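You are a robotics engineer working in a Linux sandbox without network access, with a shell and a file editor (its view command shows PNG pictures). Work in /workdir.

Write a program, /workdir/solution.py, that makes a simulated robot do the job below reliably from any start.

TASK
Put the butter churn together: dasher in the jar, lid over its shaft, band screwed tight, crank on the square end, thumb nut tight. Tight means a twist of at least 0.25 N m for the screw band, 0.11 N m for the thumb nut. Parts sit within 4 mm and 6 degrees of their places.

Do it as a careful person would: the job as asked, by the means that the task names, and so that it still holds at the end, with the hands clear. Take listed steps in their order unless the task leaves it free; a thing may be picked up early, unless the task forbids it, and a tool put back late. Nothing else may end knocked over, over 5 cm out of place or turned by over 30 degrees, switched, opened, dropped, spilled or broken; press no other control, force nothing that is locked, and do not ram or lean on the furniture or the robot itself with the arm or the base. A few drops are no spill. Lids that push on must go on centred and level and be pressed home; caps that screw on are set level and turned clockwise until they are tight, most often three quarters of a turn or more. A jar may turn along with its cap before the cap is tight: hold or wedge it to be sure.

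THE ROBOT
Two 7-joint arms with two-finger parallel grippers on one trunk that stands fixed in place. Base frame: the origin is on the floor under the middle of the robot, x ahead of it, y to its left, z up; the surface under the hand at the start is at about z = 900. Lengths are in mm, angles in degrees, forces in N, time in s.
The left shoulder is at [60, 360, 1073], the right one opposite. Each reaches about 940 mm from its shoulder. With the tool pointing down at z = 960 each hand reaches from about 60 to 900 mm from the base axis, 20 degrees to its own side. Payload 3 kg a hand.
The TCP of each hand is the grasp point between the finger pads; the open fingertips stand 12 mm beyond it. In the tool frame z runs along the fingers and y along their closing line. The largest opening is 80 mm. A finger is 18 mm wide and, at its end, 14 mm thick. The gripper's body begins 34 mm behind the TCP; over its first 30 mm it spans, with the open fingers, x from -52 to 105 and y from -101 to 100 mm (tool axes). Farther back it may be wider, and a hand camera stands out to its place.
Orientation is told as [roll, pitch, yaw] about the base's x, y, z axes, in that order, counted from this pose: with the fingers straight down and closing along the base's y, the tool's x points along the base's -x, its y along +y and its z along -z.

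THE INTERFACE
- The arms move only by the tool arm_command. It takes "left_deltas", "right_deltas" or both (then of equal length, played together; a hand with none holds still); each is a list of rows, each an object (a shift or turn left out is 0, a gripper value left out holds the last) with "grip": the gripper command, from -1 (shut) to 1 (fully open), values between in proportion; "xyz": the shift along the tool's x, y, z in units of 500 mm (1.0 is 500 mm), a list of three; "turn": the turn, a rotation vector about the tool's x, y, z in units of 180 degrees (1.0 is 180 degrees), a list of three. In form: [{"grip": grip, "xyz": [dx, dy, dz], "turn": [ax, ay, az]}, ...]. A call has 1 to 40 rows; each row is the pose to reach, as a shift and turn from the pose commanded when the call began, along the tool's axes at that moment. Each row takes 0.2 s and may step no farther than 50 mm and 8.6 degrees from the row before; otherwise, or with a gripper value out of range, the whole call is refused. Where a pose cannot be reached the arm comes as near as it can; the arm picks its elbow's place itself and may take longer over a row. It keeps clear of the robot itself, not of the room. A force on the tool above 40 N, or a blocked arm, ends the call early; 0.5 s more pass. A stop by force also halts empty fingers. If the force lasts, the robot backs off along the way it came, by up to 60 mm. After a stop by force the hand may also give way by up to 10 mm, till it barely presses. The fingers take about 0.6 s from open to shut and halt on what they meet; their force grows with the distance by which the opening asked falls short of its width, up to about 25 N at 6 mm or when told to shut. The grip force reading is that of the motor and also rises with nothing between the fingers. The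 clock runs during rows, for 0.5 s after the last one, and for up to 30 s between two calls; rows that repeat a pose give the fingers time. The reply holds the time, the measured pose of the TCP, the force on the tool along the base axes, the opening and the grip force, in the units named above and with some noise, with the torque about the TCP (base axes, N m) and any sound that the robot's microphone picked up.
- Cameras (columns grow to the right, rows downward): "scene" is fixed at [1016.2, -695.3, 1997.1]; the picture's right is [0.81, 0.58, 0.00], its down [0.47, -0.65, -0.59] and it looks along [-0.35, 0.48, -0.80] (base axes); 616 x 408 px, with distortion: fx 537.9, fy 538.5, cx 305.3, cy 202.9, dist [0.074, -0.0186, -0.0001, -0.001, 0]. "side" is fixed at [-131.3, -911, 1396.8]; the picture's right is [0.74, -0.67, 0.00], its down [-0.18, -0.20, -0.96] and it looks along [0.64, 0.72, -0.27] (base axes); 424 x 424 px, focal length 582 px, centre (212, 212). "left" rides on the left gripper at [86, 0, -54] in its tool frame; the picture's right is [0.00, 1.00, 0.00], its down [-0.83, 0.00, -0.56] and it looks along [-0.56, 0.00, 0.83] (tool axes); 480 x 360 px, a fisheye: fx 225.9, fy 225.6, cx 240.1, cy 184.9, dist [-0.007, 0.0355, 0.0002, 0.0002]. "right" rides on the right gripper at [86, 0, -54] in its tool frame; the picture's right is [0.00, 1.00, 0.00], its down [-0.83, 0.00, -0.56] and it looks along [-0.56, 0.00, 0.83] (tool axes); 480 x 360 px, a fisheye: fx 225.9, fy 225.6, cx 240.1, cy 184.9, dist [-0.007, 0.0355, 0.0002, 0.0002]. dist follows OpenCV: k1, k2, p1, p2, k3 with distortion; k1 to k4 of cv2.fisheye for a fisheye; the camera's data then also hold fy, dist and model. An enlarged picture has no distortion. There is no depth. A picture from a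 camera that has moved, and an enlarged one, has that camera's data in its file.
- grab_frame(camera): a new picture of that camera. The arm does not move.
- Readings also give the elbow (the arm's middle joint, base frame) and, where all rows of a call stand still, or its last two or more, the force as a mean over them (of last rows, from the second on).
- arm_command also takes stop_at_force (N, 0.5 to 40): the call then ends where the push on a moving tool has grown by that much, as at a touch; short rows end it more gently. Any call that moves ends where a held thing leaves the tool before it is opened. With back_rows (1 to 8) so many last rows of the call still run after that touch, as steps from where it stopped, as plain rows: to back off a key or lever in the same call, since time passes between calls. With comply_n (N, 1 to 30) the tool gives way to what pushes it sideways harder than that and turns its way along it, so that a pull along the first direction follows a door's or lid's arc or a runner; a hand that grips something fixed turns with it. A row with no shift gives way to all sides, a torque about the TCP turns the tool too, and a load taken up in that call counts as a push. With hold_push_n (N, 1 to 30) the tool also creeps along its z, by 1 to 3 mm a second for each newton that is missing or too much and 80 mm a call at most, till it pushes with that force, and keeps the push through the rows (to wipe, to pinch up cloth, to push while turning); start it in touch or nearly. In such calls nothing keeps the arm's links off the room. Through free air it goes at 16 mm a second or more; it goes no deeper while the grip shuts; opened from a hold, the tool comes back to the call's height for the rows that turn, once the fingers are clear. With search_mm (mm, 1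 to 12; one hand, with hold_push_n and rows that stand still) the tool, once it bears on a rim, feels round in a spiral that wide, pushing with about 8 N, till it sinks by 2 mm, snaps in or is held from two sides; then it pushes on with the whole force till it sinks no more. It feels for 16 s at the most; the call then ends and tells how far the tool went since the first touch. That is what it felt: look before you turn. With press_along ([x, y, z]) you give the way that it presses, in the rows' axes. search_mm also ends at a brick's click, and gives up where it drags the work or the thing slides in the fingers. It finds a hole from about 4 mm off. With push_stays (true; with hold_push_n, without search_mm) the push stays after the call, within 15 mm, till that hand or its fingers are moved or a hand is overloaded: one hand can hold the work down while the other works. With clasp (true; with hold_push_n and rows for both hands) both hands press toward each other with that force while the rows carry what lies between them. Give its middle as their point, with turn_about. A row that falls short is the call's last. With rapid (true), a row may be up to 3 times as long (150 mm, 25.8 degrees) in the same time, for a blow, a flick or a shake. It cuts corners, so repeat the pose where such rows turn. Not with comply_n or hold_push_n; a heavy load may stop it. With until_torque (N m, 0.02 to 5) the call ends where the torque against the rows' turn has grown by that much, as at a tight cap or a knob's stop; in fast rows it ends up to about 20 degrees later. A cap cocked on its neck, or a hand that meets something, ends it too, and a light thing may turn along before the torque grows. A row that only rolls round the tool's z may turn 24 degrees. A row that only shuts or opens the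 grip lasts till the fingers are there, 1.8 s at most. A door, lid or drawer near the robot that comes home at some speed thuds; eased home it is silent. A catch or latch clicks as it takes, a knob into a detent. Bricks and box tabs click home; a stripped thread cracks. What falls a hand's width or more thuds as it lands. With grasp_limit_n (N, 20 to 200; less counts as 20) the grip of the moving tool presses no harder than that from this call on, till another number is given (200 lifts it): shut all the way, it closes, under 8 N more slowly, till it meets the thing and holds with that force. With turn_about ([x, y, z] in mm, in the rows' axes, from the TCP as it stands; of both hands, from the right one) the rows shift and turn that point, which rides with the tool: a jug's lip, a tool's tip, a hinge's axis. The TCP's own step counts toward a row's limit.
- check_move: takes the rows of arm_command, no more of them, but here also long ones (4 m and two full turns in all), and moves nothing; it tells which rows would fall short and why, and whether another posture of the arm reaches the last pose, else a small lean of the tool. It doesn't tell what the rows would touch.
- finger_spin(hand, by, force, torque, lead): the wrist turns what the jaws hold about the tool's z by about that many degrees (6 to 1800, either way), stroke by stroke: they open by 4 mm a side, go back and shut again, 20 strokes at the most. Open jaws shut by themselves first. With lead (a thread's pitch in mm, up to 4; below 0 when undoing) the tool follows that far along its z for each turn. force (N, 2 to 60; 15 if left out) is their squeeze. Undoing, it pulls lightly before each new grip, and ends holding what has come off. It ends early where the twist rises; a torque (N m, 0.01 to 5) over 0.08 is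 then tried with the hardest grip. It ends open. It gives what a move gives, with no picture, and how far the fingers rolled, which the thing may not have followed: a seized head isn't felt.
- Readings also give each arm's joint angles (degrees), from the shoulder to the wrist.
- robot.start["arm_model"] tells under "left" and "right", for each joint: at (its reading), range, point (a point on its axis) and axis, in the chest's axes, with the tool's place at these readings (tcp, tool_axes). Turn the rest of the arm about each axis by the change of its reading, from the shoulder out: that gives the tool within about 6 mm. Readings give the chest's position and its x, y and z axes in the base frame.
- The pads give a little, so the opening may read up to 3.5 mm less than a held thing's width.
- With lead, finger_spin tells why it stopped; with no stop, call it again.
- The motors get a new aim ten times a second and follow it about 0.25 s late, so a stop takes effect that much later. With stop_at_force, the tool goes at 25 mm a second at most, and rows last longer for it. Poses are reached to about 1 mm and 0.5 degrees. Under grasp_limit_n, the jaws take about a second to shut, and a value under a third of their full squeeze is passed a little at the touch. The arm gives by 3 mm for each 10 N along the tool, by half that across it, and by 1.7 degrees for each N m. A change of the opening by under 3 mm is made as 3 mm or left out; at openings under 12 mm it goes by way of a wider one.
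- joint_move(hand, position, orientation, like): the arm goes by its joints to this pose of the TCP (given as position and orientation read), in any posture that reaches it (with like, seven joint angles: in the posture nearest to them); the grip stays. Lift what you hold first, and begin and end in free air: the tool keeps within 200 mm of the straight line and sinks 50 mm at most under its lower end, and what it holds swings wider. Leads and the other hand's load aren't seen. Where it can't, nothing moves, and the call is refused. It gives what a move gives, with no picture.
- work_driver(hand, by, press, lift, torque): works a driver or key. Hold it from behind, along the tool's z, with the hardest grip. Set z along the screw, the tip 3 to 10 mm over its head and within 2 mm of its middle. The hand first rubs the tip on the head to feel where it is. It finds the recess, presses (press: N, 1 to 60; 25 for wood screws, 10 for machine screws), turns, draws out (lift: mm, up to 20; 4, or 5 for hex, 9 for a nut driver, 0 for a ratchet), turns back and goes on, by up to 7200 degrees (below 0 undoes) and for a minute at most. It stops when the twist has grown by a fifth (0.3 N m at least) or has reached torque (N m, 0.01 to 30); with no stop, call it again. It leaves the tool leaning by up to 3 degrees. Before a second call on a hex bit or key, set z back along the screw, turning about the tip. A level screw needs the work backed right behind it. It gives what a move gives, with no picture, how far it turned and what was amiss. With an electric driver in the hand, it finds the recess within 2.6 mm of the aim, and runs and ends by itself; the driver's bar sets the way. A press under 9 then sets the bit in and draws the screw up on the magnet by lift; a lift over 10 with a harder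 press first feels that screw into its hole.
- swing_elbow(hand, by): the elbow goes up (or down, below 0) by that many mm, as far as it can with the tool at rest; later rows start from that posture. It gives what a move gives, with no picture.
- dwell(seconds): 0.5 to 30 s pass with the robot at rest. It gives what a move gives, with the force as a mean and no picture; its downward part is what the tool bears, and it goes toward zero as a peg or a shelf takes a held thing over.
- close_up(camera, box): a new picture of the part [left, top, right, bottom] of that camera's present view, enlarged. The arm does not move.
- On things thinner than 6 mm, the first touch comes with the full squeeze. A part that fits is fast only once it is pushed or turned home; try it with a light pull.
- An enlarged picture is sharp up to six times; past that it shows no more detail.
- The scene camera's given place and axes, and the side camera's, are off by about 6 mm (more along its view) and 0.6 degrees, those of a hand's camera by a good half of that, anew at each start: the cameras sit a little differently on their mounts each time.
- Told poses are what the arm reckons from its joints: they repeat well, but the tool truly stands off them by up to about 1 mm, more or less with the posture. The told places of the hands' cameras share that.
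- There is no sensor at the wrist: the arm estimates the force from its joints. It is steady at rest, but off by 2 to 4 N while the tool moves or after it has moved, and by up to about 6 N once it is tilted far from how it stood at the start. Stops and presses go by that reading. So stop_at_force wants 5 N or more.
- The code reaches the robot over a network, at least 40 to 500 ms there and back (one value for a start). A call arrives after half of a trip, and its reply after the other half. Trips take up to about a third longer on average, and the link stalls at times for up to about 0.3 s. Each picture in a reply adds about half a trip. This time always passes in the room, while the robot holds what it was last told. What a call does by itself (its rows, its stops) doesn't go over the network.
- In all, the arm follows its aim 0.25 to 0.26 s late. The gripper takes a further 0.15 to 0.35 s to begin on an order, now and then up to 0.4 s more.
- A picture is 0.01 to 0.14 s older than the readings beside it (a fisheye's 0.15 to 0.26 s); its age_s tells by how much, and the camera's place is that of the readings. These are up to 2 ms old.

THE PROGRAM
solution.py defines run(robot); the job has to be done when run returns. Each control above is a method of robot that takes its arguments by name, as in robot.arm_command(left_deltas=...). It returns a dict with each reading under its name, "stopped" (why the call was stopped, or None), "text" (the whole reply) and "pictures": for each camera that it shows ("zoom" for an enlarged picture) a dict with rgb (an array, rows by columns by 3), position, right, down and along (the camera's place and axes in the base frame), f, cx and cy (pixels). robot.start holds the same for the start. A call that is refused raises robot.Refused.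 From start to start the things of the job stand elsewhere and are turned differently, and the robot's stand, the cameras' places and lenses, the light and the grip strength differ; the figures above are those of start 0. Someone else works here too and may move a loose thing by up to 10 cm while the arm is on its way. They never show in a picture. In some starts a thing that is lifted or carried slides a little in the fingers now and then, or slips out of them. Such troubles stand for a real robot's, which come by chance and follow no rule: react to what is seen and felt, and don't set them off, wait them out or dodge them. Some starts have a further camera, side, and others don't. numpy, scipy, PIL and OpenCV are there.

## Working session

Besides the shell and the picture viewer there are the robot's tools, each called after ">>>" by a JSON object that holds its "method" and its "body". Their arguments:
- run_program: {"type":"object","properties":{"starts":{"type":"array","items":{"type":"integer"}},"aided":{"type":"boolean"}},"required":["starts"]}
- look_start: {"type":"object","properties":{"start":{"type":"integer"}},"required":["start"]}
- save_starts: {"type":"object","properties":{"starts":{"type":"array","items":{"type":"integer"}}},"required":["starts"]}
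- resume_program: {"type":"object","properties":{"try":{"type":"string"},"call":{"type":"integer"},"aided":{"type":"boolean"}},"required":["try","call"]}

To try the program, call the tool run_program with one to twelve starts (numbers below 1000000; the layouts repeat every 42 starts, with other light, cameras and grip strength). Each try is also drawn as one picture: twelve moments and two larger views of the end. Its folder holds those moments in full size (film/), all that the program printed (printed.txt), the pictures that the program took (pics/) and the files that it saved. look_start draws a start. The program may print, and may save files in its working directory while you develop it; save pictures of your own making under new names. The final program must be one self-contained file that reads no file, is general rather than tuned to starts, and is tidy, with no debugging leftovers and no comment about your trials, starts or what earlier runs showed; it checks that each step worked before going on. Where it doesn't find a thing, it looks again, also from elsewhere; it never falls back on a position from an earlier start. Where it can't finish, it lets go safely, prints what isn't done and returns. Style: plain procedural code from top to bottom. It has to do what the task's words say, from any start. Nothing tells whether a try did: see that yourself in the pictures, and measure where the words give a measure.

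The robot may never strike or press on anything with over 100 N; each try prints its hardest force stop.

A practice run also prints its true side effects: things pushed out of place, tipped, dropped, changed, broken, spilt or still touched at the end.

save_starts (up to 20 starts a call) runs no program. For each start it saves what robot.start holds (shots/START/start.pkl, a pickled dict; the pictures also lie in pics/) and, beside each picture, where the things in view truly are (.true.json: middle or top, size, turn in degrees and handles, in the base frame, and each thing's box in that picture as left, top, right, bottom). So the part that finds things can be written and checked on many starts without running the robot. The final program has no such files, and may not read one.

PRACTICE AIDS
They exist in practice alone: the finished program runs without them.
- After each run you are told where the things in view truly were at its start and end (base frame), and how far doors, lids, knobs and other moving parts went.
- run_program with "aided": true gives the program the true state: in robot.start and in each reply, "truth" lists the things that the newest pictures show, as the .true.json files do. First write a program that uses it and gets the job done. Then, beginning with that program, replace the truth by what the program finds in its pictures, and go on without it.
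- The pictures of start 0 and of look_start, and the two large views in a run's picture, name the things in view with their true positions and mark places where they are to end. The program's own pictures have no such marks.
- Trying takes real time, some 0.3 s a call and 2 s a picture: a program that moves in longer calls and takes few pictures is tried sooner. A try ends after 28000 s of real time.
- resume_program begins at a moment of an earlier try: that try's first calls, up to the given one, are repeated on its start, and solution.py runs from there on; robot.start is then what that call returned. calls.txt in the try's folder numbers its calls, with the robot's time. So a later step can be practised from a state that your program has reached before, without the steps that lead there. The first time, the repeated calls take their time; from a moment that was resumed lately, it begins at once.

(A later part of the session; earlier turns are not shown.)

```bash
cd /workdir/dev; cat head.py geo.py shapes.py vision.py
```

```text
import cv2
import numpy as np
from scipy import ndimage
from scipy.spatial import cKDTree
from scipy.spatial.transform import Rotation

HANDS = ('left', 'right')
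STATE = {}

# ---------------------------------------------------------------- poses

DOWN = np.diag([-1.0, 1.0, -1.0])


def pose(p=(0, 0, 0), R=None):
    T = np.eye(4)
    T[:3, 3] = p
    if R is not None:
        T[:3, :3] = R
    return T


def spin(axis, degrees):
    return Rotation.from_euler(axis, degrees, degrees=True).as_matrix()


def inv(T):
    return pose(-T[:3, :3].T @ T[:3, 3], T[:3, :3].T)


def apply(T, points):
    return np.asarray(points, float) @ T[:3, :3].T + T[:3, 3]


def nudged(T, d):
    """T shifted by d[:3] mm and turned about its own origin by d[3:] degrees (outer axes)."""
    return pose(T[:3, 3] + d[:3], Rotation.from_rotvec(d[3:6], degrees=True).as_matrix() @ T[:3, :3])


def gap(A, B):
    """The nudge that takes A to B."""
    return np.r_[B[:3, 3] - A[:3, 3], Rotation.from_matrix(B[:3, :3] @ A[:3, :3].T).as_rotvec(degrees=True)]


def raised(T, dz):
    return pose(T[:3, 3] + [0, 0, dz], T[:3, :3])


def tilt_of(T):
    return np.degrees(np.arccos(np.clip(T[2, 2], -1, 1)))


def yaw_of(T):
    return np.degrees(np.arctan2(T[1, 0], T[0, 0]))


def wrapped(degrees, near=0.0, period=360):
    """The angle that differs from degrees by whole periods and lies nearest to near."""
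    return (degrees - near + period / 2) % period - period / 2 + near


def unit(v):
    return v / np.maximum(np.linalg.norm(v, axis=-1, keepdims=True), 1e-9)


# ---------------------------------------------------------------- shapes of the parts
# A shape is a list of pieces in the part's own frame (z up its axis, origin at its foot):
#   ('round', x, y, radius, z0, z1, edges)       a solid cylinder; edges from top, bottom and sides
#   ('block', x, y, half_x, half_y, z0, z1, edges)  a solid box
#   ('ring', x, y, radius, z) and ('line', corners)  lines that hide nothing


def square(half, z):
    return ('line', [(half, half, z), (-half, half, z), (-half, -half, z), (half, -half, z), (half, half, z)])


def paddle(along_x):
    """Two opposite blades of the dasher."""
    rim = [(6, 0), (22.8, 0), (25.3, 2.5), (25.3, 65), (19.8, 70.7), (6, 70.7)]
    lines = [('line', [(s * a, b, z) if along_x else (b, s * a, z) for a, z in rim]) for s in (1, -1) for b in (2.45, -2.45)]
    return lines + [('block', 0, 0) + ((25.2, 2.4) if along_x else (2.4, 25.2)) + (0, 65, '')]


TIP = [('round', 0, 0, 2.54, 186.2, 196.1, 'ts'), ('ring', 0, 0, 1.5, 197.5), ('block', 0, 0, 3.07, 3.07, 172.5, 186.2, 'ts')]
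SHAPES = {
    'jar': [('ring', 0, 0, 28.2, 150), ('ring', 0, 0, 30.3, 150), ('ring', 0, 0, 45.7, 115), ('round', 0, 0, 47, 10, 106, 's')],
    'dasher': TIP + [('round', 0, 0, 5.05, 70.7, 172.2, 'ts')] + paddle(True) + paddle(False),
    'lid': [('round', 0, 0, 30.8, 4.4, 6.4, 't'), ('round', 0, 0, 27, 0, 4.4, ''), ('round', 0, 0, 10.92, 6.4, 31.2, 'bs'), ('ring', 0, 0, 10.1, 32), ('ring', 0, 0, 5.45, 32)],
    'band': [('round', 0, 0, 33.7, 2, 16.3, 'ts'), ('ring', 0, 0, 24.95, 16.3), ('round', 0, 0, 34.3, 0.2, 1.5, 'b')],
    'crank': [('round', 0, 0, 10.0, 0, 14.2, 'tbs'), square(3.42, 14.2), ('block', 28, 0, 20, 6.3, 0, 5.1, ''),
              ('line', [(11, 6.3, 5.1), (45, 6.3, 5.1)]), ('line', [(11, -6.3, 5.1), (45, -6.3, 5.1)]), ('round', 56, 0, 8.5, 12, 39, 'ts')],
    'nut': [('round', 0, 0, 10.6, 3.9, 13.1, 'tbs'), ('ring', 0, 0, 2.83, 14), ('ring', 0, 0, 2.83, 0), ('round', 0, 0, 7.63, 0, 3.8, 'b')],
}


def raised_shape(shape, dz):
    pieces = []
    for kind, *d in shape:
        if kind == 'line':
            pieces.append((kind, [(x, y, z + dz) for x, y, z in d[0]]))
        else:
            pieces.append((kind, *d[:3], d[3] + dz) if kind == 'ring' else (kind, *d[:-3], d[-3] + dz, d[-2] + dz, d[-1]))
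    return pieces


def outline(shape, eye, step):
    """Points along the edges of a shape as they are seen from eye, with their directions and their piece's number."""
    points, ways, pieces = [], [], []

    def add(p, t, k):
        points.append(p), ways.append(t), pieces.append(np.full(len(p), k))

    def line(a, b, k):
        a, b = np.array(a, float), np.array(b, float)
        n = max(2, int(np.linalg.norm(b - a) / step))
        add(a + (np.arange(n)[:, None] + 0.5) / n * (b - a), np.tile(unit(b - a), (n, 1)), k)

    def ring(x, y, r, z, k):
        a = np.linspace(0, 2 * np.pi, max(8, int(2 * np.pi * r / step)), endpoint=False)
        add(np.c_[x + r * np.cos(a), y + r * np.sin(a), 0 * a + z], np.c_[-np.sin(a), np.cos(a), 0 * a], k)

    for k, (kind, *d) in enumerate(shape):
        if kind == 'ring':
            ring(*d, k)
        elif kind == 'line':
            for a, b in zip(d[0], d[0][1:]):
                line(a, b, k)
        elif kind == 'round':
            x, y, r, z0, z1, edges = d
            for z in [z1] * ('t' in edges) + [z0] * ('b' in edges):
                ring(x, y, r, z, k + (0.1 if z == z1 else 0.2))
            far = np.hypot(eye[0] - x, eye[1] - y)
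            if 's' in edges and far > 1.2 * r:
                for s in (1, -1):
                    a = np.arctan2(eye[1] - y, eye[0] - x) + s * np.arccos(r / far)
                    ends = [(x + r * np.cos(a), y + r * np.sin(a), z) for z in (z0, z1)[::s]]
                    line(*ends, k + 0.3)
        else:
            x, y, hx, hy, z0, z1, edges = d
            corners = [(x + hx, y + hy), (x - hx, y + hy), (x - hx, y - hy), (x + hx, y - hy)]
            for a, b in zip(corners, corners[1:] + corners[:1]):
                for z in [z1] * ('t' in edges) + [z0] * ('b' in edges):
                    line(a + (z,), b + (z,), k + (0.1 if z == z1 else 0.2))
                if 's' in edges:
                    line(a + (z0,), a + (z1,), k + 0.3)
    return np.vstack(points), np.vstack(ways), np.concatenate(pieces)


def hidden(points, eye, shape, grow=-0.15):
    """Which points lie behind a solid piece of the shape."""
    ray = eye - points
    ray = np.where(abs(ray) < 1e-9, 1e-9, ray)
    out = np.zeros(len(points), bool)
    for kind, *d in shape:
        if kind == 'round':
            x, y, r, z0, z1, _ = d
            t = np.sort(np.c_[z0 - grow - points[:, 2], z1 + grow - points[:, 2]] / ray[:, 2:], 1)
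            lo, hi = np.maximum(t[:, 0], 0), np.minimum(t[:, 1], 1)
            p = points[:, :2] - (x, y)
            t = np.clip(-(p * ray[:, :2]).sum(1) / (ray[:, :2] ** 2).sum(1), lo, hi)
            out |= (lo < hi) & (np.linalg.norm(p + t[:, None] * ray[:, :2], axis=1) < r + grow)
        elif kind == 'block':
            x, y, hx, hy, z0, z1, _ = d
            a = (np.array([x - hx, y - hy, z0]) - grow - points) / ray
            b = (np.array([x + hx, y + hy, z1]) + grow - points) / ray
            out |= np.maximum(np.minimum(a, b).max(1), 0) < np.minimum(np.maximum(a, b).min(1), 1)
    return out


def gripper_shape(width):
    """What of the gripper stands in its own camera's view, in the tool frame."""
    shape = [('block', 0, 0, 26, 101, -100, -35, '')]
    for s in (1, -1):
        shape += [('block', 0, s * (width / 2 + 7), 9, 7, -9, 12, ''), ('block', 0, s * (width / 2 + 13), 10, 10, -22, -4, ''),
                  ('block', 0, s * (width / 2 + 17), 11, 11, -36, -20, '')]
    return shape


def finger_edges(width):
    """The edges of the fingers and of the palm that the hand's camera sees, in the tool frame."""
    edges = [((9, 1, 9.1), (9, 12.5, 9.1)), ((9, 9.28, 7), (9, 9.28, -5)), ((9, 14.34, 6), (9, 14.34, -5)),
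             ((9, 1.5, -6), (9, 7, -6)), ((-8.87, 1, -6), (-8.87, 7, -6)), ((8, 8.11, -6), (-7.9, 8.11, -6)),
             ((9, 16.75, -8), (9, 26.43, -23)), ((9, 9.08, -8), (9, 17.77, -22)), ((-8.87, 8.67, -8), (-8.87, 12.98, -16))]
    palm = ('line', [(16.2, -45, -35.18), (16.2, 45, -35.18)])
    return [palm] + [('line', [(x, s * (width / 2 + y), z) for x, y, z in edge]) for s in (1, -1) for edge in edges]


BODY = [('block', 0, 0, 20, 102, -80, -34, ''), ('block', 0, 0, 31, 102, -112, -80, ''), ('block', -41, 0, 11, 16, -80, -45, ''),
        ('block', 85, 0, 11, 18, -82, -48, ''), ('block', 103, 0, 7, 18, -82, -60, ''), ('block', 52, 0, 24, 14, -100, -62, '')]
WRIST = [('block', 0, 60, 25, 32, -152, -112, ''), ('round', 0, 0, 45, -260, -112, '')]


def surface(shape, step=12.0):
    """Points all over the solid pieces and the rings of a shape."""
    points = []
    for kind, *d in shape:
        if kind != 'line':
            x, y, half_x, half_y, z0, z1 = {'block': d[:6], 'round': d[:3] + d[2:5], 'ring': d[:3] + d[2:4] + d[3:4]}[kind]
            half = np.array([half_x, half_y, (z1 - z0) / 2])
            cube = np.stack(np.meshgrid(*(np.linspace(-1, 1, int(2 * h / step) + 2) for h in half)), -1).reshape(-1, 3)
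            cube = cube[abs(cube).max(1) == 1]
            if kind != 'block':
                cube[:, :2] = unit(cube[:, :2]) * abs(cube[:, :2]).max(1, keepdims=True)
            points.append(cube * half + [x, y, (z0 + z1) / 2])
    return np.vstack(points)


def hand_points(opening=None):
    """Points on the hand in the tool frame; without an opening, the fingers are left out."""
    return np.vstack([surface(BODY + (gripper_shape(opening)[1:] if opening else []), 14), surface(WRIST, 28)])


# ---------------------------------------------------------------- fitting shapes to pictures


def make_view(picture, T, blockers=()):
    """A picture with its camera's pose and the shapes that hide parts of it."""
    return {'T': T, 'f': np.array([picture['f'], picture.get('fy', picture['f'])]),
            'c': np.array([picture['cx'], picture['cy']]) - 0.5, 'model': picture.get('model'), 'dist': picture.get('dist'),
            'rgb': picture['rgb'], 'tone': np.log(picture['rgb'].astype(np.float32) + 40), 'blockers': list(blockers), 'slopes': {}}


def bent(angle, k):
    return angle * np.polyval(np.r_[k[::-1], 1], angle * angle)


def project(view, points):
    q = apply(inv(view['T']), points)
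    if view['model'] == 'fisheye':
        r = np.hypot(q[..., :1], q[..., 1:2]) + 1e-9
        flat = q[..., :2] / r * bent(np.arctan2(r, q[..., 2:]), view['dist'])
    else:
        flat = q[..., :2] / np.maximum(q[..., 2:], 1.0)
    return flat * view['f'] + view['c']


def in_picture(view, uv, border=3):
    h, w = view['rgb'].shape[:2]
    inside = (uv[..., 0] > border) & (uv[..., 0] < w - border) & (uv[..., 1] > border) & (uv[..., 1] < h - border)
    if view['model'] == 'fisheye':
        inside &= np.linalg.norm(uv - view['c'], axis=-1) < 0.5 * w
    return inside


def unblocked(view, points):
    clear = np.ones(len(points), bool)
    for shape, T in view['blockers']:
        clear &= ~hidden(apply(inv(T), points), apply(inv(T), view['T'][:3, 3]), shape, 0.8)
    return clear


def sample(image, uv):
    flat = uv.reshape(-1, 2).astype(np.float32)
    padded = np.zeros((-(-len(flat) // 1024) * 1024, 2), np.float32)
    padded[:len(flat)] = flat
    out = cv2.remap(image, padded.reshape(-1, 1024, 2), None, cv2.INTER_LINEAR, borderMode=cv2.BORDER_REPLICATE)
    return out.reshape((-1,) + image.shape[2:])[:len(flat)].reshape(uv.shape[:-1] + image.shape[2:])


def pixels_per_mm(view, point):
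    return np.linalg.norm(project(view, point + view['T'][:3, 0]) - project(view, point))


def visible_edges(view, shape, T, step):
    """The edge points of a shape at T that the view shows: in the shape's frame, with their normals in the picture."""
    eye = apply(inv(T), view['T'][:3, 3])
    points, ways, pieces = outline(shape, eye, step)
    uv = project(view, apply(T, points))
    along = project(view, apply(T, points + 0.1 * ways)) - uv
    keep = ~hidden(points, eye, shape) & unblocked(view, apply(T, points)) & in_picture(view, uv)
    return points[keep], unit(along[keep]) @ [[0, -1], [1, 0]], pieces[keep]


def edge_strength(view, uv, normals, blur):
    """How clearly an edge with these normals passes through the pixels uv, from 0 to 1."""
    blur = round(max(blur, 0.7), 1)
    if blur not in view['slopes']:
        soft = cv2.GaussianBlur(view['tone'], (0, 0), blur)
        gx, gy = (cv2.Sobel(soft, cv2.CV_32F, dx, 1 - dx, scale=blur / 8) for dx in (1, 0))
        view['slopes'][blur] = np.dstack([(gx * gx).sum(2), (gx * gy).sum(2), (gy * gy).sum(2)])
    xx, xy, yy = np.moveaxis(sample(view['slopes'][blur], uv), -1, 0)
    nx, ny = normals[..., 0], normals[..., 1]
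    across = xx * nx * nx + 2 * xy * nx * ny + yy * ny * ny
    return np.maximum(across - 2 * (xx + yy - across), 0) / (xx + yy + 0.06 ** 2) * in_picture(view, uv)


def search(views, shape, poses, shifts, grain):
    """The best of the poses, each shifted by each of shifts, with its score."""
    best = (None, -1.0)
    for T in np.reshape(poses, (-1, 4, 4)):
        total, count = np.zeros(len(shifts)), 1e-9
        for view in views:
            points, normals, _ = visible_edges(view, shape, T, 1.5 * grain)
            if len(points):
                uv = project(view, apply(T, points) + shifts[:, None])
                total += edge_strength(view, uv, normals, 0.6 * grain * pixels_per_mm(view, apply(T, points.mean(0)))).sum(1)
                count += len(points)
        if total.max() / count > best[1]:
            best = (nudged(T, np.r_[shifts[total.argmax()], 0, 0, 0]), total.max() / count)
    return best


def grid(reach, grain):
    """Shifts on a lattice that reaches so far along x, y and z."""
    axes = [np.arange(-int(r / grain), int(r / grain) + 1) * grain for r in reach]
    return np.stack(np.meshgrid(*axes), -1).reshape(-1, 3).astype(float)


def nearest_edges(view, uv, normals, window):
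    """How far along its normal the picture's edge lies from each point (pixels), and how clear it is."""
    steps = np.arange(-2 * (int(window) + 4), 2 * (int(window) + 4) + 1) / 2
    beside = normals @ [[0, 1], [-1, 0]]
    strip = uv[:, None, None] + normals[:, None, None] * steps[:, None, None] + beside[:, None, None] * np.arange(-2, 3)[:, None]
    profile = sample(view['tone'], strip).mean(2)
    slope = np.linalg.norm(ndimage.gaussian_filter1d(profile, 2.0, axis=1, order=1, mode='nearest'), axis=2) * 2
    peak = np.zeros(slope.shape, bool)
    peak[:, 1:-1] = (slope[:, 1:-1] >= slope[:, :-2]) & (slope[:, 1:-1] > slope[:, 2:]) & (abs(steps[1:-1]) <= window)
    k = np.clip((peak * np.sqrt(slope) * np.exp(-(steps / window) ** 2)).argmax(1), 1, len(steps) - 2)
    a, b, c = (slope[np.arange(len(k)), k + j] for j in (-1, 0, 1))
    found = peak[np.arange(len(k)), k]
    offset = steps[k] + 0.25 * np.clip((a - c) / np.minimum(a - 2 * b + c, -1e-9), -1, 1)
    return offset, found * b ** 2 / (b ** 2 + 0.04 ** 2)


def fit(views, shape, T, doubt, reach=2.0, prior=None, step=1.0, axes=np.eye(3)):
    """Move a shape from T until its edges lie on the pictures' edges.

    doubt gives the standard deviations (mm, degrees) by which it may be off prior, along and about axes. Returns the
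    pose and the share of its visible edges that the pictures bear out.
    """
    prior = T if prior is None else prior
    stiff = np.kron(np.eye(2), axes) @ np.diag(1 / np.maximum(doubt, 1e-3) ** 2) @ np.kron(np.eye(2), axes).T
    support = 0.0
    for window in np.geomspace(reach, 0.3, 8):
        rows, misses, weights, borne = [], [], [], []
        for view in views:
            points, normals, _ = visible_edges(view, shape, T, step)
            if len(points) < 5:
                continue
            scale = pixels_per_mm(view, apply(T, points.mean(0)))
            uv = project(view, apply(T, points))
            span = max(window * scale, 2.5)
            offset, clear = nearest_edges(view, uv, normals, span)
            moved = [project(view, apply(nudged(T, 0.01 * e), points)) - uv for e in np.eye(6)]
            rows.append(np.stack([(m * normals).sum(1) for m in moved], 1) * 100 / span)
            misses.append(offset / span), weights.append(clear), borne.append(clear * (abs(offset) < 0.7 * span))
        if not rows:
            return T, 0.0
        J, miss, weight = np.vstack(rows), np.concatenate(misses), np.concatenate(weights)
        d = np.zeros(6)
        for _ in range(4):
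            w = weight / (1 + ((miss - J @ d) / 0.3) ** 2)
            d = np.linalg.solve(J.T @ (w[:, None] * J) + stiff, J.T @ (w * miss) + stiff @ gap(T, prior))
        T, support = nudged(T, d), np.concatenate(borne).mean()
    return T, support
```

```bash
cd /workdir/dev; cat arm.py motion.py
```

```text
# ---------------------------------------------------------------- the arms' geometry
# A stance is a tool pose written as x, y, z, yaw, lean, roll. With a positive lean the camera's side of the hand dips.


def pose_of(stances):
    stances = np.asarray(stances, float)
    T = np.zeros(stances.shape[:-1] + (4, 4))
    turn = Rotation.from_euler('ZYX', stances[..., 3:].reshape(-1, 3) * [1, -1, 1], degrees=True).as_matrix()
    T[..., :3, :3], T[..., :3, 3], T[..., 3, 3] = (turn @ DOWN).reshape(T[..., :3, :3].shape), stances[..., :3], 1
    return T


def stance_of(hand, T, near=None):
    """The stance of a tool pose, with the yaw within half a turn of near, or else of the wrist's middle."""
    angles = Rotation.from_matrix((T[..., :3, :3] @ DOWN).reshape(-1, 3, 3)).as_euler('ZYX', degrees=True) * [1, -1, 1]
    stances = np.concatenate([T[..., :3, 3], angles.reshape(T.shape[:-2] + (3,))], -1)
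    stances[..., 3] = wrapped(stances[..., 3], middle_yaw(hand, stances) if near is None else near)
    return stances


def middle_yaw(hand, points):
    """The yaw from which the wrist can turn about as far to either side."""
    return bearing(hand, points) + (45 if hand == 'right' else -45)


def shoulder(hand):
    return apply(STATE['chest'], STATE['arms'][hand]['point'][0])


def bearing(hand, points):
    way = np.asarray(points)[..., :2] - shoulder(hand)[:2]
    return np.degrees(np.arctan2(way[..., 1], way[..., 0]))


def links(hand, q):
    """For rows of joint angles: the tool's axes and place, and a point on each joint with its axis."""
    arm = STATE['arms'][hand]
    R, p = np.tile(STATE['chest'][:3, :3], (len(q), 1, 1)), STATE['chest'][:3, 3]
    points, axes = [], []
    for axis, point, angle in zip(unit(np.array(arm['axis'])), np.array(arm['point']), np.radians(q - arm['at']).T):
        points.append(R @ point + p), axes.append(R @ axis)
        R = R @ Rotation.from_rotvec(angle[:, None] * axis).as_matrix()
        p = points[-1] - R @ point
    return R @ np.array(arm['tool_axes']).T, R @ arm['tcp'] + p, np.stack(points, 1), np.stack(axes, 1)


def follow(hand, q, routes):
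    """Play routes of stances through from the joint angles q, as the arm would.

    Returns the joint angles at each stance and the ease up to there: the least distance in degrees from a joint's end,
    from the stretched arm and from a swinging shoulder. It is negative where the arm would fall short.
    """
    low, high = np.array(STATE['arms'][hand]['range']).T + np.array([[0, 0, 0, 30, 0, 0, 0], [0] * 7])
    q = np.tile(q, (len(routes), 1)) if np.ndim(q) == 1 else np.array(q, float)
    ease, angles, eases = np.full(len(q), 99.0), [], []
    for a, b in zip(routes.swapaxes(0, 1), routes.swapaxes(0, 1)[1:]):
        count = int((abs(b - a) / [30, 30, 30, 9, 6, 6]).max()) + 1
        for share in np.r_[np.arange(1, count + 1) / count, 1]:
            T = pose_of(a + share * (b - a))
            R, p, points, axes = links(hand, q)
            miss = np.c_[(T[:, :3, 3] - p) / 1000, Rotation.from_matrix(T[:, :3, :3] @ R.swapaxes(1, 2)).as_rotvec()]
            J = np.concatenate([np.cross(axes, p[:, None] - points) / 1000, axes], 2)
            step = np.degrees(J @ np.linalg.solve(J.swapaxes(1, 2) @ J + 1e-5 * np.eye(6), miss[..., None]))[..., 0]
            q = q + np.clip(step, -40, 40)
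            ease = np.minimum(ease, np.minimum(np.minimum(q - low, high - q).min(1), 2 * (30 - abs(step).max(1))))
        angles.append(q), eases.append(ease)
    return np.stack(angles, 1), np.stack(eases, 1)


# ---------------------------------------------------------------- moving and looking


def act(control, **arguments):
    reply = getattr(STATE['robot'], control)(**arguments)
    if 'left_position' in reply:
        STATE['read'] = reply
    heard(reply)  # dev
    return reply


def reading(hand, what):
    return np.array(STATE['read'][hand + '_' + what], float)


def tool(hand):
    return pose(reading(hand, 'position'), spin('xyz', reading(hand, 'orientation')) @ DOWN)


def commanded(hand):
    return STATE['aims'].setdefault(hand, (tool(hand), 0))[0]


def send(paths, opening=None, **options):
    """One call that takes each hand through its tool poses. Keeps track of the commanded poses, from which rows count."""
    deltas = {}
    for hand, poses in paths.items():
        steps = [gap(np.eye(4), inv(commanded(hand)) @ T) for T in poses]
        grip = {} if opening is None else {'grip': float(np.clip(opening / 40 - 1, -1, 1))}
        deltas[hand + '_deltas'] = [dict(grip, xyz=(d[:3] / 500).tolist(), turn=(d[3:] / 180).tolist()) for d in steps]
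    reply = act('arm_command', **deltas, **options)
    arrived = not reply['stopped']
    for hand, poses in paths.items():
        STATE['yaws'][hand] = stance_of(hand, tool(hand), STATE['yaws'][hand])[3]
        miss, count = gap(poses[-1], tool(hand)), STATE['aims'].pop(hand)[1]
        there = np.linalg.norm(miss[:3]) < 2.5 and np.linalg.norm(miss[3:]) < 1.3
        if there and not reply['stopped'] and 'hold_push_n' not in options:
            STATE['aims'][hand] = (nudged(poses[-1], miss / (count + 1)), min(count + 1, 6))
        arrived &= there or 'out of reach' not in reply['text']
    return arrived


def rows_through(hand, targets, step):
    """The stances of the rows that lead from the commanded pose through the targets.

    A target is a stance, whose yaw tells which way round the hand turns, or a tool pose, which it reaches the short way.
    """
    a, rows = stance_of(hand, commanded(hand), STATE['yaws'][hand]), []
    for target in targets if isinstance(targets, list) else [targets]:
        b = target if target.ndim == 1 else stance_of(hand, target, a[3])
        turn = np.hypot(b[3] - a[3], np.linalg.norm(b[4:] - a[4:])) + 0.7 * abs(b[5] - a[5])
        count = int(max(np.linalg.norm(b[:3] - a[:3]) / step, turn / 8.0)) + 1
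        a, rows = b, rows + [a + (b - a) * k / count for k in range(1, count + 1)]
    return rows


def move_hands(targets, opening=None, step=45.0, rest=0, **options):
    """Take each hand through one or more targets in straight lines. Tells whether they got there."""
    rows = {hand: rows_through(hand, goals, step) for hand, goals in targets.items()}
    total = max(map(len, rows.values())) + rest
    rows = {hand: np.array(own + own[-1:] * (total - len(own))) for hand, own in rows.items()}
    done = 0
    while done < total:
        swing = np.max([abs(own[done:, 3:] - own[done, 3:]).sum(1) for own in rows.values()], 0)
        count = min(40, np.argmax(np.r_[swing, 999] > 165))
        if not send({hand: pose_of(own[done:done + count]) for hand, own in rows.items()}, opening, **options):
            return False
        done += count
    return True


def move(hand, targets, opening=None, step=45.0, rest=0, **options):
    return move_hands({hand: targets}, opening, step, rest, **options)


def jaws(hand, opening, **options):
    """Drive the fingers to this opening and return the width they then have."""
    act('arm_command', **{hand + '_deltas': [{'grip': float(np.clip(opening / 40 - 1, -1, 1))}]}, **options)
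    return float(reading(hand, 'grip_width'))


def turned(T, centre, degrees, rise=0.0):
    """T turned about the upright line through centre."""
    return pose(np.add(centre, [0, 0, rise]), spin('z', degrees)) @ pose(-np.asarray(centre)) @ T


def hand_view(hand, picture):
    return make_view(picture, tool(hand) @ STATE['cameras'][hand], [(gripper_shape(reading(hand, 'grip_width')), tool(hand))])


def zoom(hand, points, border=10.0):
    """An enlarged view of these points and so many mm around them from this hand's camera."""
    lens = dict(STATE['lenses'][hand], T=tool(hand) @ STATE['cameras'][hand])
    size = np.array(lens['rgb'].shape[1::-1])
    uv = np.clip(project(lens, points), 0, size)
    half = np.clip(np.ptp(uv, axis=0).max() / 2 + border * pixels_per_mm(lens, points.mean(0)), 40, 170)
    middle = np.clip((uv.min(0) + uv.max(0)) / 2, half, size - half)
    box = np.r_[middle - half, middle + half].round().astype(int).tolist()
    return keep(hand_view(hand, act('close_up', camera=hand, box=box)['pictures']['zoom']), hand)  # dev
    return hand_view(hand, act('close_up', camera=hand, box=box)['pictures']['zoom'])


def calibrate(hand):
    """Find how the hand's camera sits on its mount, from where it sees the fingers."""
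    view = dict(zoom(hand, apply(tool(hand), [[0, 0, -3]]), 46), T=STATE['cameras'][hand], blockers=[])
    shape = finger_edges(reading(hand, 'grip_width'))
    T = search([view], shape, np.eye(4), grid([9, 9, 9], 1), 1)[0]
    T, support = fit([view], shape, T, np.array([4, 4, 4, 0.3, 0.3, 0.3]), prior=np.eye(4), step=0.6)
    STATE['cameras'][hand] = inv(T) @ view['T']
    return support


def begin(robot):
    STATE.clear()
    STATE.update(robot=robot, read=robot.start, arms=robot.start['arm_model'], floor=901.0, held=None, fitted=[], tight=[], failed=[],
                 chest=pose(robot.start['chest position'], np.array(robot.start['chest axes']).T),
                 clutter=np.zeros((0, 3)), aims={}, yaws={}, trails={}, postures={}, parts={}, lenses={}, cameras={}, calibrated={})
    for hand in HANDS:
        picture = robot.start['pictures'][hand]
        u, _, v = np.linalg.svd(np.array([picture['right'], picture['down'], picture['along']]).T)
        STATE['lenses'][hand] = make_view(picture, pose(picture['position'], u @ v))
        STATE['cameras'][hand] = inv(tool(hand)) @ STATE['lenses'][hand]['T']
        STATE['yaws'][hand] = stance_of(hand, tool(hand))[3]
```

```bash
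cd /workdir/dev; cat scene.py
```

```text
# ---------------------------------------------------------------- the counter and what stands on it

CELL = 4.0
CORNER = np.array([320.0, -640.0])
CELLS = (200, 320)
LAYERS = 28

# What a part looks like from afar: rings of one colour, each as (colour, radius, height).
MARKS = {
    'jar': [('edge', 29.3, 150), ('edge', 46, 112), ('edge', 30, 141), ('bare', 62, 0)],
    'dasher': [('gold', 0, 20), ('gold', 0, 60), ('gold', 0, 112), ('gold', 0, 150), ('bare', 36, 150), ('bare', 50, 0)],
    'lid': [('red', 4, 20), ('pale', 23, 6), ('bare', 46, 0)],
    'band': [('gold', 30, 14), ('bare', 9, 0), ('bare', 52, 0)],
    'crank': [('red', 4, 6), ('bare', 26, 0)],
    'nut': [('gold', 4, 6), ('bare', 24, 0), ('bare', 12, 60)],
}


def cell_points(height, stride=1):
    x, y = np.meshgrid(*(c + CELL * np.arange(0, n, stride) for c, n in zip(CORNER, CELLS)), indexing='ij')
    return np.stack([x, y, np.full(x.shape, STATE['floor'] + height)], -1)


def above(value, limit, width):
    return 0.5 + 0.5 * np.tanh((value - limit) / width)


def open_pixels(view):
    """Which pixels of a fisheye picture show the room, rather than the hand or what it holds."""
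    h, w = view['rgb'].shape[:2]
    uv = np.stack(np.meshgrid(np.arange(1.0, w, 3), np.arange(1.0, h, 3)), -1).reshape(-1, 2)
    flat = (uv - view['c']) / view['f']
    angle = np.linspace(0, 1.5, 100)
    angle = np.interp(np.linalg.norm(flat, axis=1), bent(angle, view['dist']), angle)[:, None]
    clear = unblocked(view, apply(view['T'], 400 * np.c_[unit(flat) * np.sin(angle), np.cos(angle)])) & in_picture(view, uv)
    return cv2.resize(ndimage.minimum_filter(clear.reshape(h // 3, w // 3), 3).astype(np.float32), (w, h))


def colours(view):
    """For each pixel: whether it shows the room, and how much it is of the bare counter, of brass or wood, red, pale, on an edge."""
    if 'colours' not in view:
        shown, rgb = open_pixels(view), cv2.GaussianBlur(view['rgb'].astype(np.float32), (0, 0), 0.6)
        uv = project(view, cell_points(0, 3)[13:])
        ground = sample(rgb, uv[sample(shown, uv) > 0.5])
        ground = np.median(ground[ground.sum(1) <= np.percentile(ground.sum(1), 50)], 0)
        r, g, b = np.moveaxis(np.log((rgb + 8) / (ground + 8)), 2, 0)
        gold, red = above(g - b, 0.08, 0.08) * above(g, 0.45, 0.25), above(r - g, 0.35, 0.15) * above(r, 0.45, 0.25)
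        plain = (1 - gold) * (1 - red)
        maps = {'shown': 1, 'bare': plain * above(-g, -0.85, 0.2), 'gold': gold, 'red': red, 'pale': plain * above(g, 0.6, 0.4),
                'edge': above(ndimage.gaussian_gradient_magnitude(view['tone'].mean(2), 0.8), 0.035, 0.025)}
        maps['clear'] = ndimage.minimum_filter(maps['bare'], 3) > 0.75
        view['colours'] = {name: (shown * values).astype(np.float32) for name, values in maps.items()}
    return view['colours']


def colour_sums(views, names, points):
    """For each of these colours, its sum over the views at these points."""
    pixels = [project(view, points) for view in views]
    return [sum(sample(colours(view)[name], uv) for view, uv in zip(views, pixels)) for name in names]


def likely_places(views, name):
    """For each cell, how well the colours around it agree with this part standing there."""
    score = np.ones(CELLS)
    for colour, radius, height in MARKS[name]:
        total, shown = colour_sums(views, (colour, 'shown'), cell_points(height))
        steps = np.arange(-int(radius / CELL) - 1, int(radius / CELL) + 2)
        ring = np.maximum(1 - abs(np.hypot(*np.meshgrid(steps, steps)) - radius / CELL), 0)
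        score *= cv2.filter2D(total, -1, ring / ring.sum()) / (cv2.filter2D(shown, -1, ring / ring.sum()) + 0.3)
    return score


def on_map(cells, points):
    """The values that a map of the counter has under these points."""
    return sample(cells.astype(np.float32), ((points[..., :2] - CORNER) / CELL)[..., ::-1])


def map_counter(views):
    """Find where the counter is and what space over it is taken.

    Space is free where the bare counter is seen through it. The rest is taken where it hides counter that is known
    to be bare, or where it reaches all the way down.
    """
    bare, gold, red, shown = colour_sums(views, ('bare', 'gold', 'red', 'shown'), cell_points(0))
    patches = ndimage.label(ndimage.binary_opening(gold + red < 0.3 * shown - 0.4, iterations=4))[0]
    counter = np.maximum.accumulate(patches == np.bincount(patches[patches > 0]).argmax(), 0)
    STATE['counter'] = cv2.morphologyEx(counter.astype(np.uint8), cv2.MORPH_CLOSE, np.ones((1, 45))) > 0
    bare = ndimage.binary_erosion((bare > 0.5 * shown + 0.5) & STATE['counter'])
    points = np.stack([cell_points(2 * CELL * (k + 1), 2) for k in range(LAYERS)], 2)
    clear, hiding, shown = np.zeros((3,) + points.shape[:-1])
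    for view in views:
        eye, uv = view['T'][:3, 3], project(view, points)
        behind = eye + (points - eye) * (STATE['floor'] - eye[2]) / (points[..., 2:] - eye[2])
        clear += sample(colours(view)['clear'], uv)
        shown += sample(colours(view)['shown'], uv)
        hiding += (sample(colours(view)['shown'] - colours(view)['bare'], uv) > 0.6) * on_map(bare, behind)
    unseen = (clear < 0.7) & STATE['counter'][::2, ::2, None]
    lumps = ndimage.label(np.minimum.accumulate(unseen, 2) | (unseen & (hiding > 2.5)), np.ones((3, 3, 3)))[0]
    sure = (lumps > 0) & (np.bincount(lumps.ravel())[lumps] > 15)
    STATE['taken'] = ndimage.binary_dilation(sure, iterations=14, mask=(clear < 0.3 + 0.12 * shown) & ((shown > 7.5) | (hiding > 2.5)))


def find(views, name, shape, also=()):
    """Where the views show this part standing, among the likeliest places and those given: its pose and its score."""
    likely = likely_places(views, name) * (ndimage.distance_transform_edt(STATE['counter']) > 3)
    peaks = np.argsort(-(likely * (likely == ndimage.maximum_filter(likely, 9))).ravel())[:6]
    turns, along_arm = range(0, {'crank': 360, 'dasher': 90}.get(name, 1), 12), (0, 22, 44) if name == 'crank' else [0]
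    guesses, found = [pose(R=spin('z', a)) @ pose([-x, 0, 0]) for a in turns for x in along_arm], []
    for place in list(cell_points(0).reshape(-1, 3)[peaks]) + list(also):
        near = [view for view in views if sample(colours(view)['shown'], project(view, place[None]))[0] > 0.5]
        near = sorted(near, key=lambda view: np.linalg.norm(view['T'][:3, 3] - place))[:6]
        T = search(near, shape, pose(place) @ np.array(guesses), grid([12, 12, 0], 3), 3)[0]
        found.append(search(near, shape, [T @ pose(R=spin('z', a)) for a in (-5, 0, 5)], grid([3, 3, 0], 1), 1))
    return max(found, key=lambda f: f[1] * (on_map(ndimage.maximum_filter(likely, 5), f[0][None, :3, 3])[0] + 0.01) ** 0.25)


def middle_of(name, T):
    return apply(T, surface(SHAPES[name], 3)).mean(0)


def laid(name, R, place):
    """The pose with these axes in which a part rests on the counter with its middle over place."""
    points = surface(SHAPES[name], 3) @ R.T
    return pose(np.r_[place[:2] - points[:, :2].mean(0), STATE['floor'] - points[:, 2].min()], R)


def covered_places(views, known):
    """The middles of the patches where something covers the counter that is not among the known things."""
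    points = cell_points(7)
    clear, shown = colour_sums(views, ('clear', 'shown'), points)
    covered = (clear < 0.7 + 0.1 * shown) & (shown > 3) & ndimage.binary_erosion(STATE['counter'], iterations=2)
    covered[covered] = known.query(points[covered], distance_upper_bound=22)[0] > 22
    patches, count = ndimage.label(covered, np.ones((3, 3)))
    return [points[patches == k].mean(0) for k in range(1, count + 1) if (patches == k).sum() > 8]


def clutter_around(parts):
    """The taken space that is not that of these parts, as points."""
    points = np.stack([cell_points(2 * CELL * (k + 1), 2) for k in range(LAYERS)], 2)
    own = cKDTree(np.vstack([apply(P, surface(SHAPES[name], 6)) for name, P in parts.items()]))
    distance = np.zeros(STATE['taken'].shape)
    distance[STATE['taken']] = own.query(points[STATE['taken']])[0]
    lumps, count = ndimage.label(distance > 20, np.ones((3, 3, 3)))
    apart = np.r_[0, ndimage.maximum(distance, lumps, np.arange(1, count + 1))] > 60
    return points[apart[lumps]]
```

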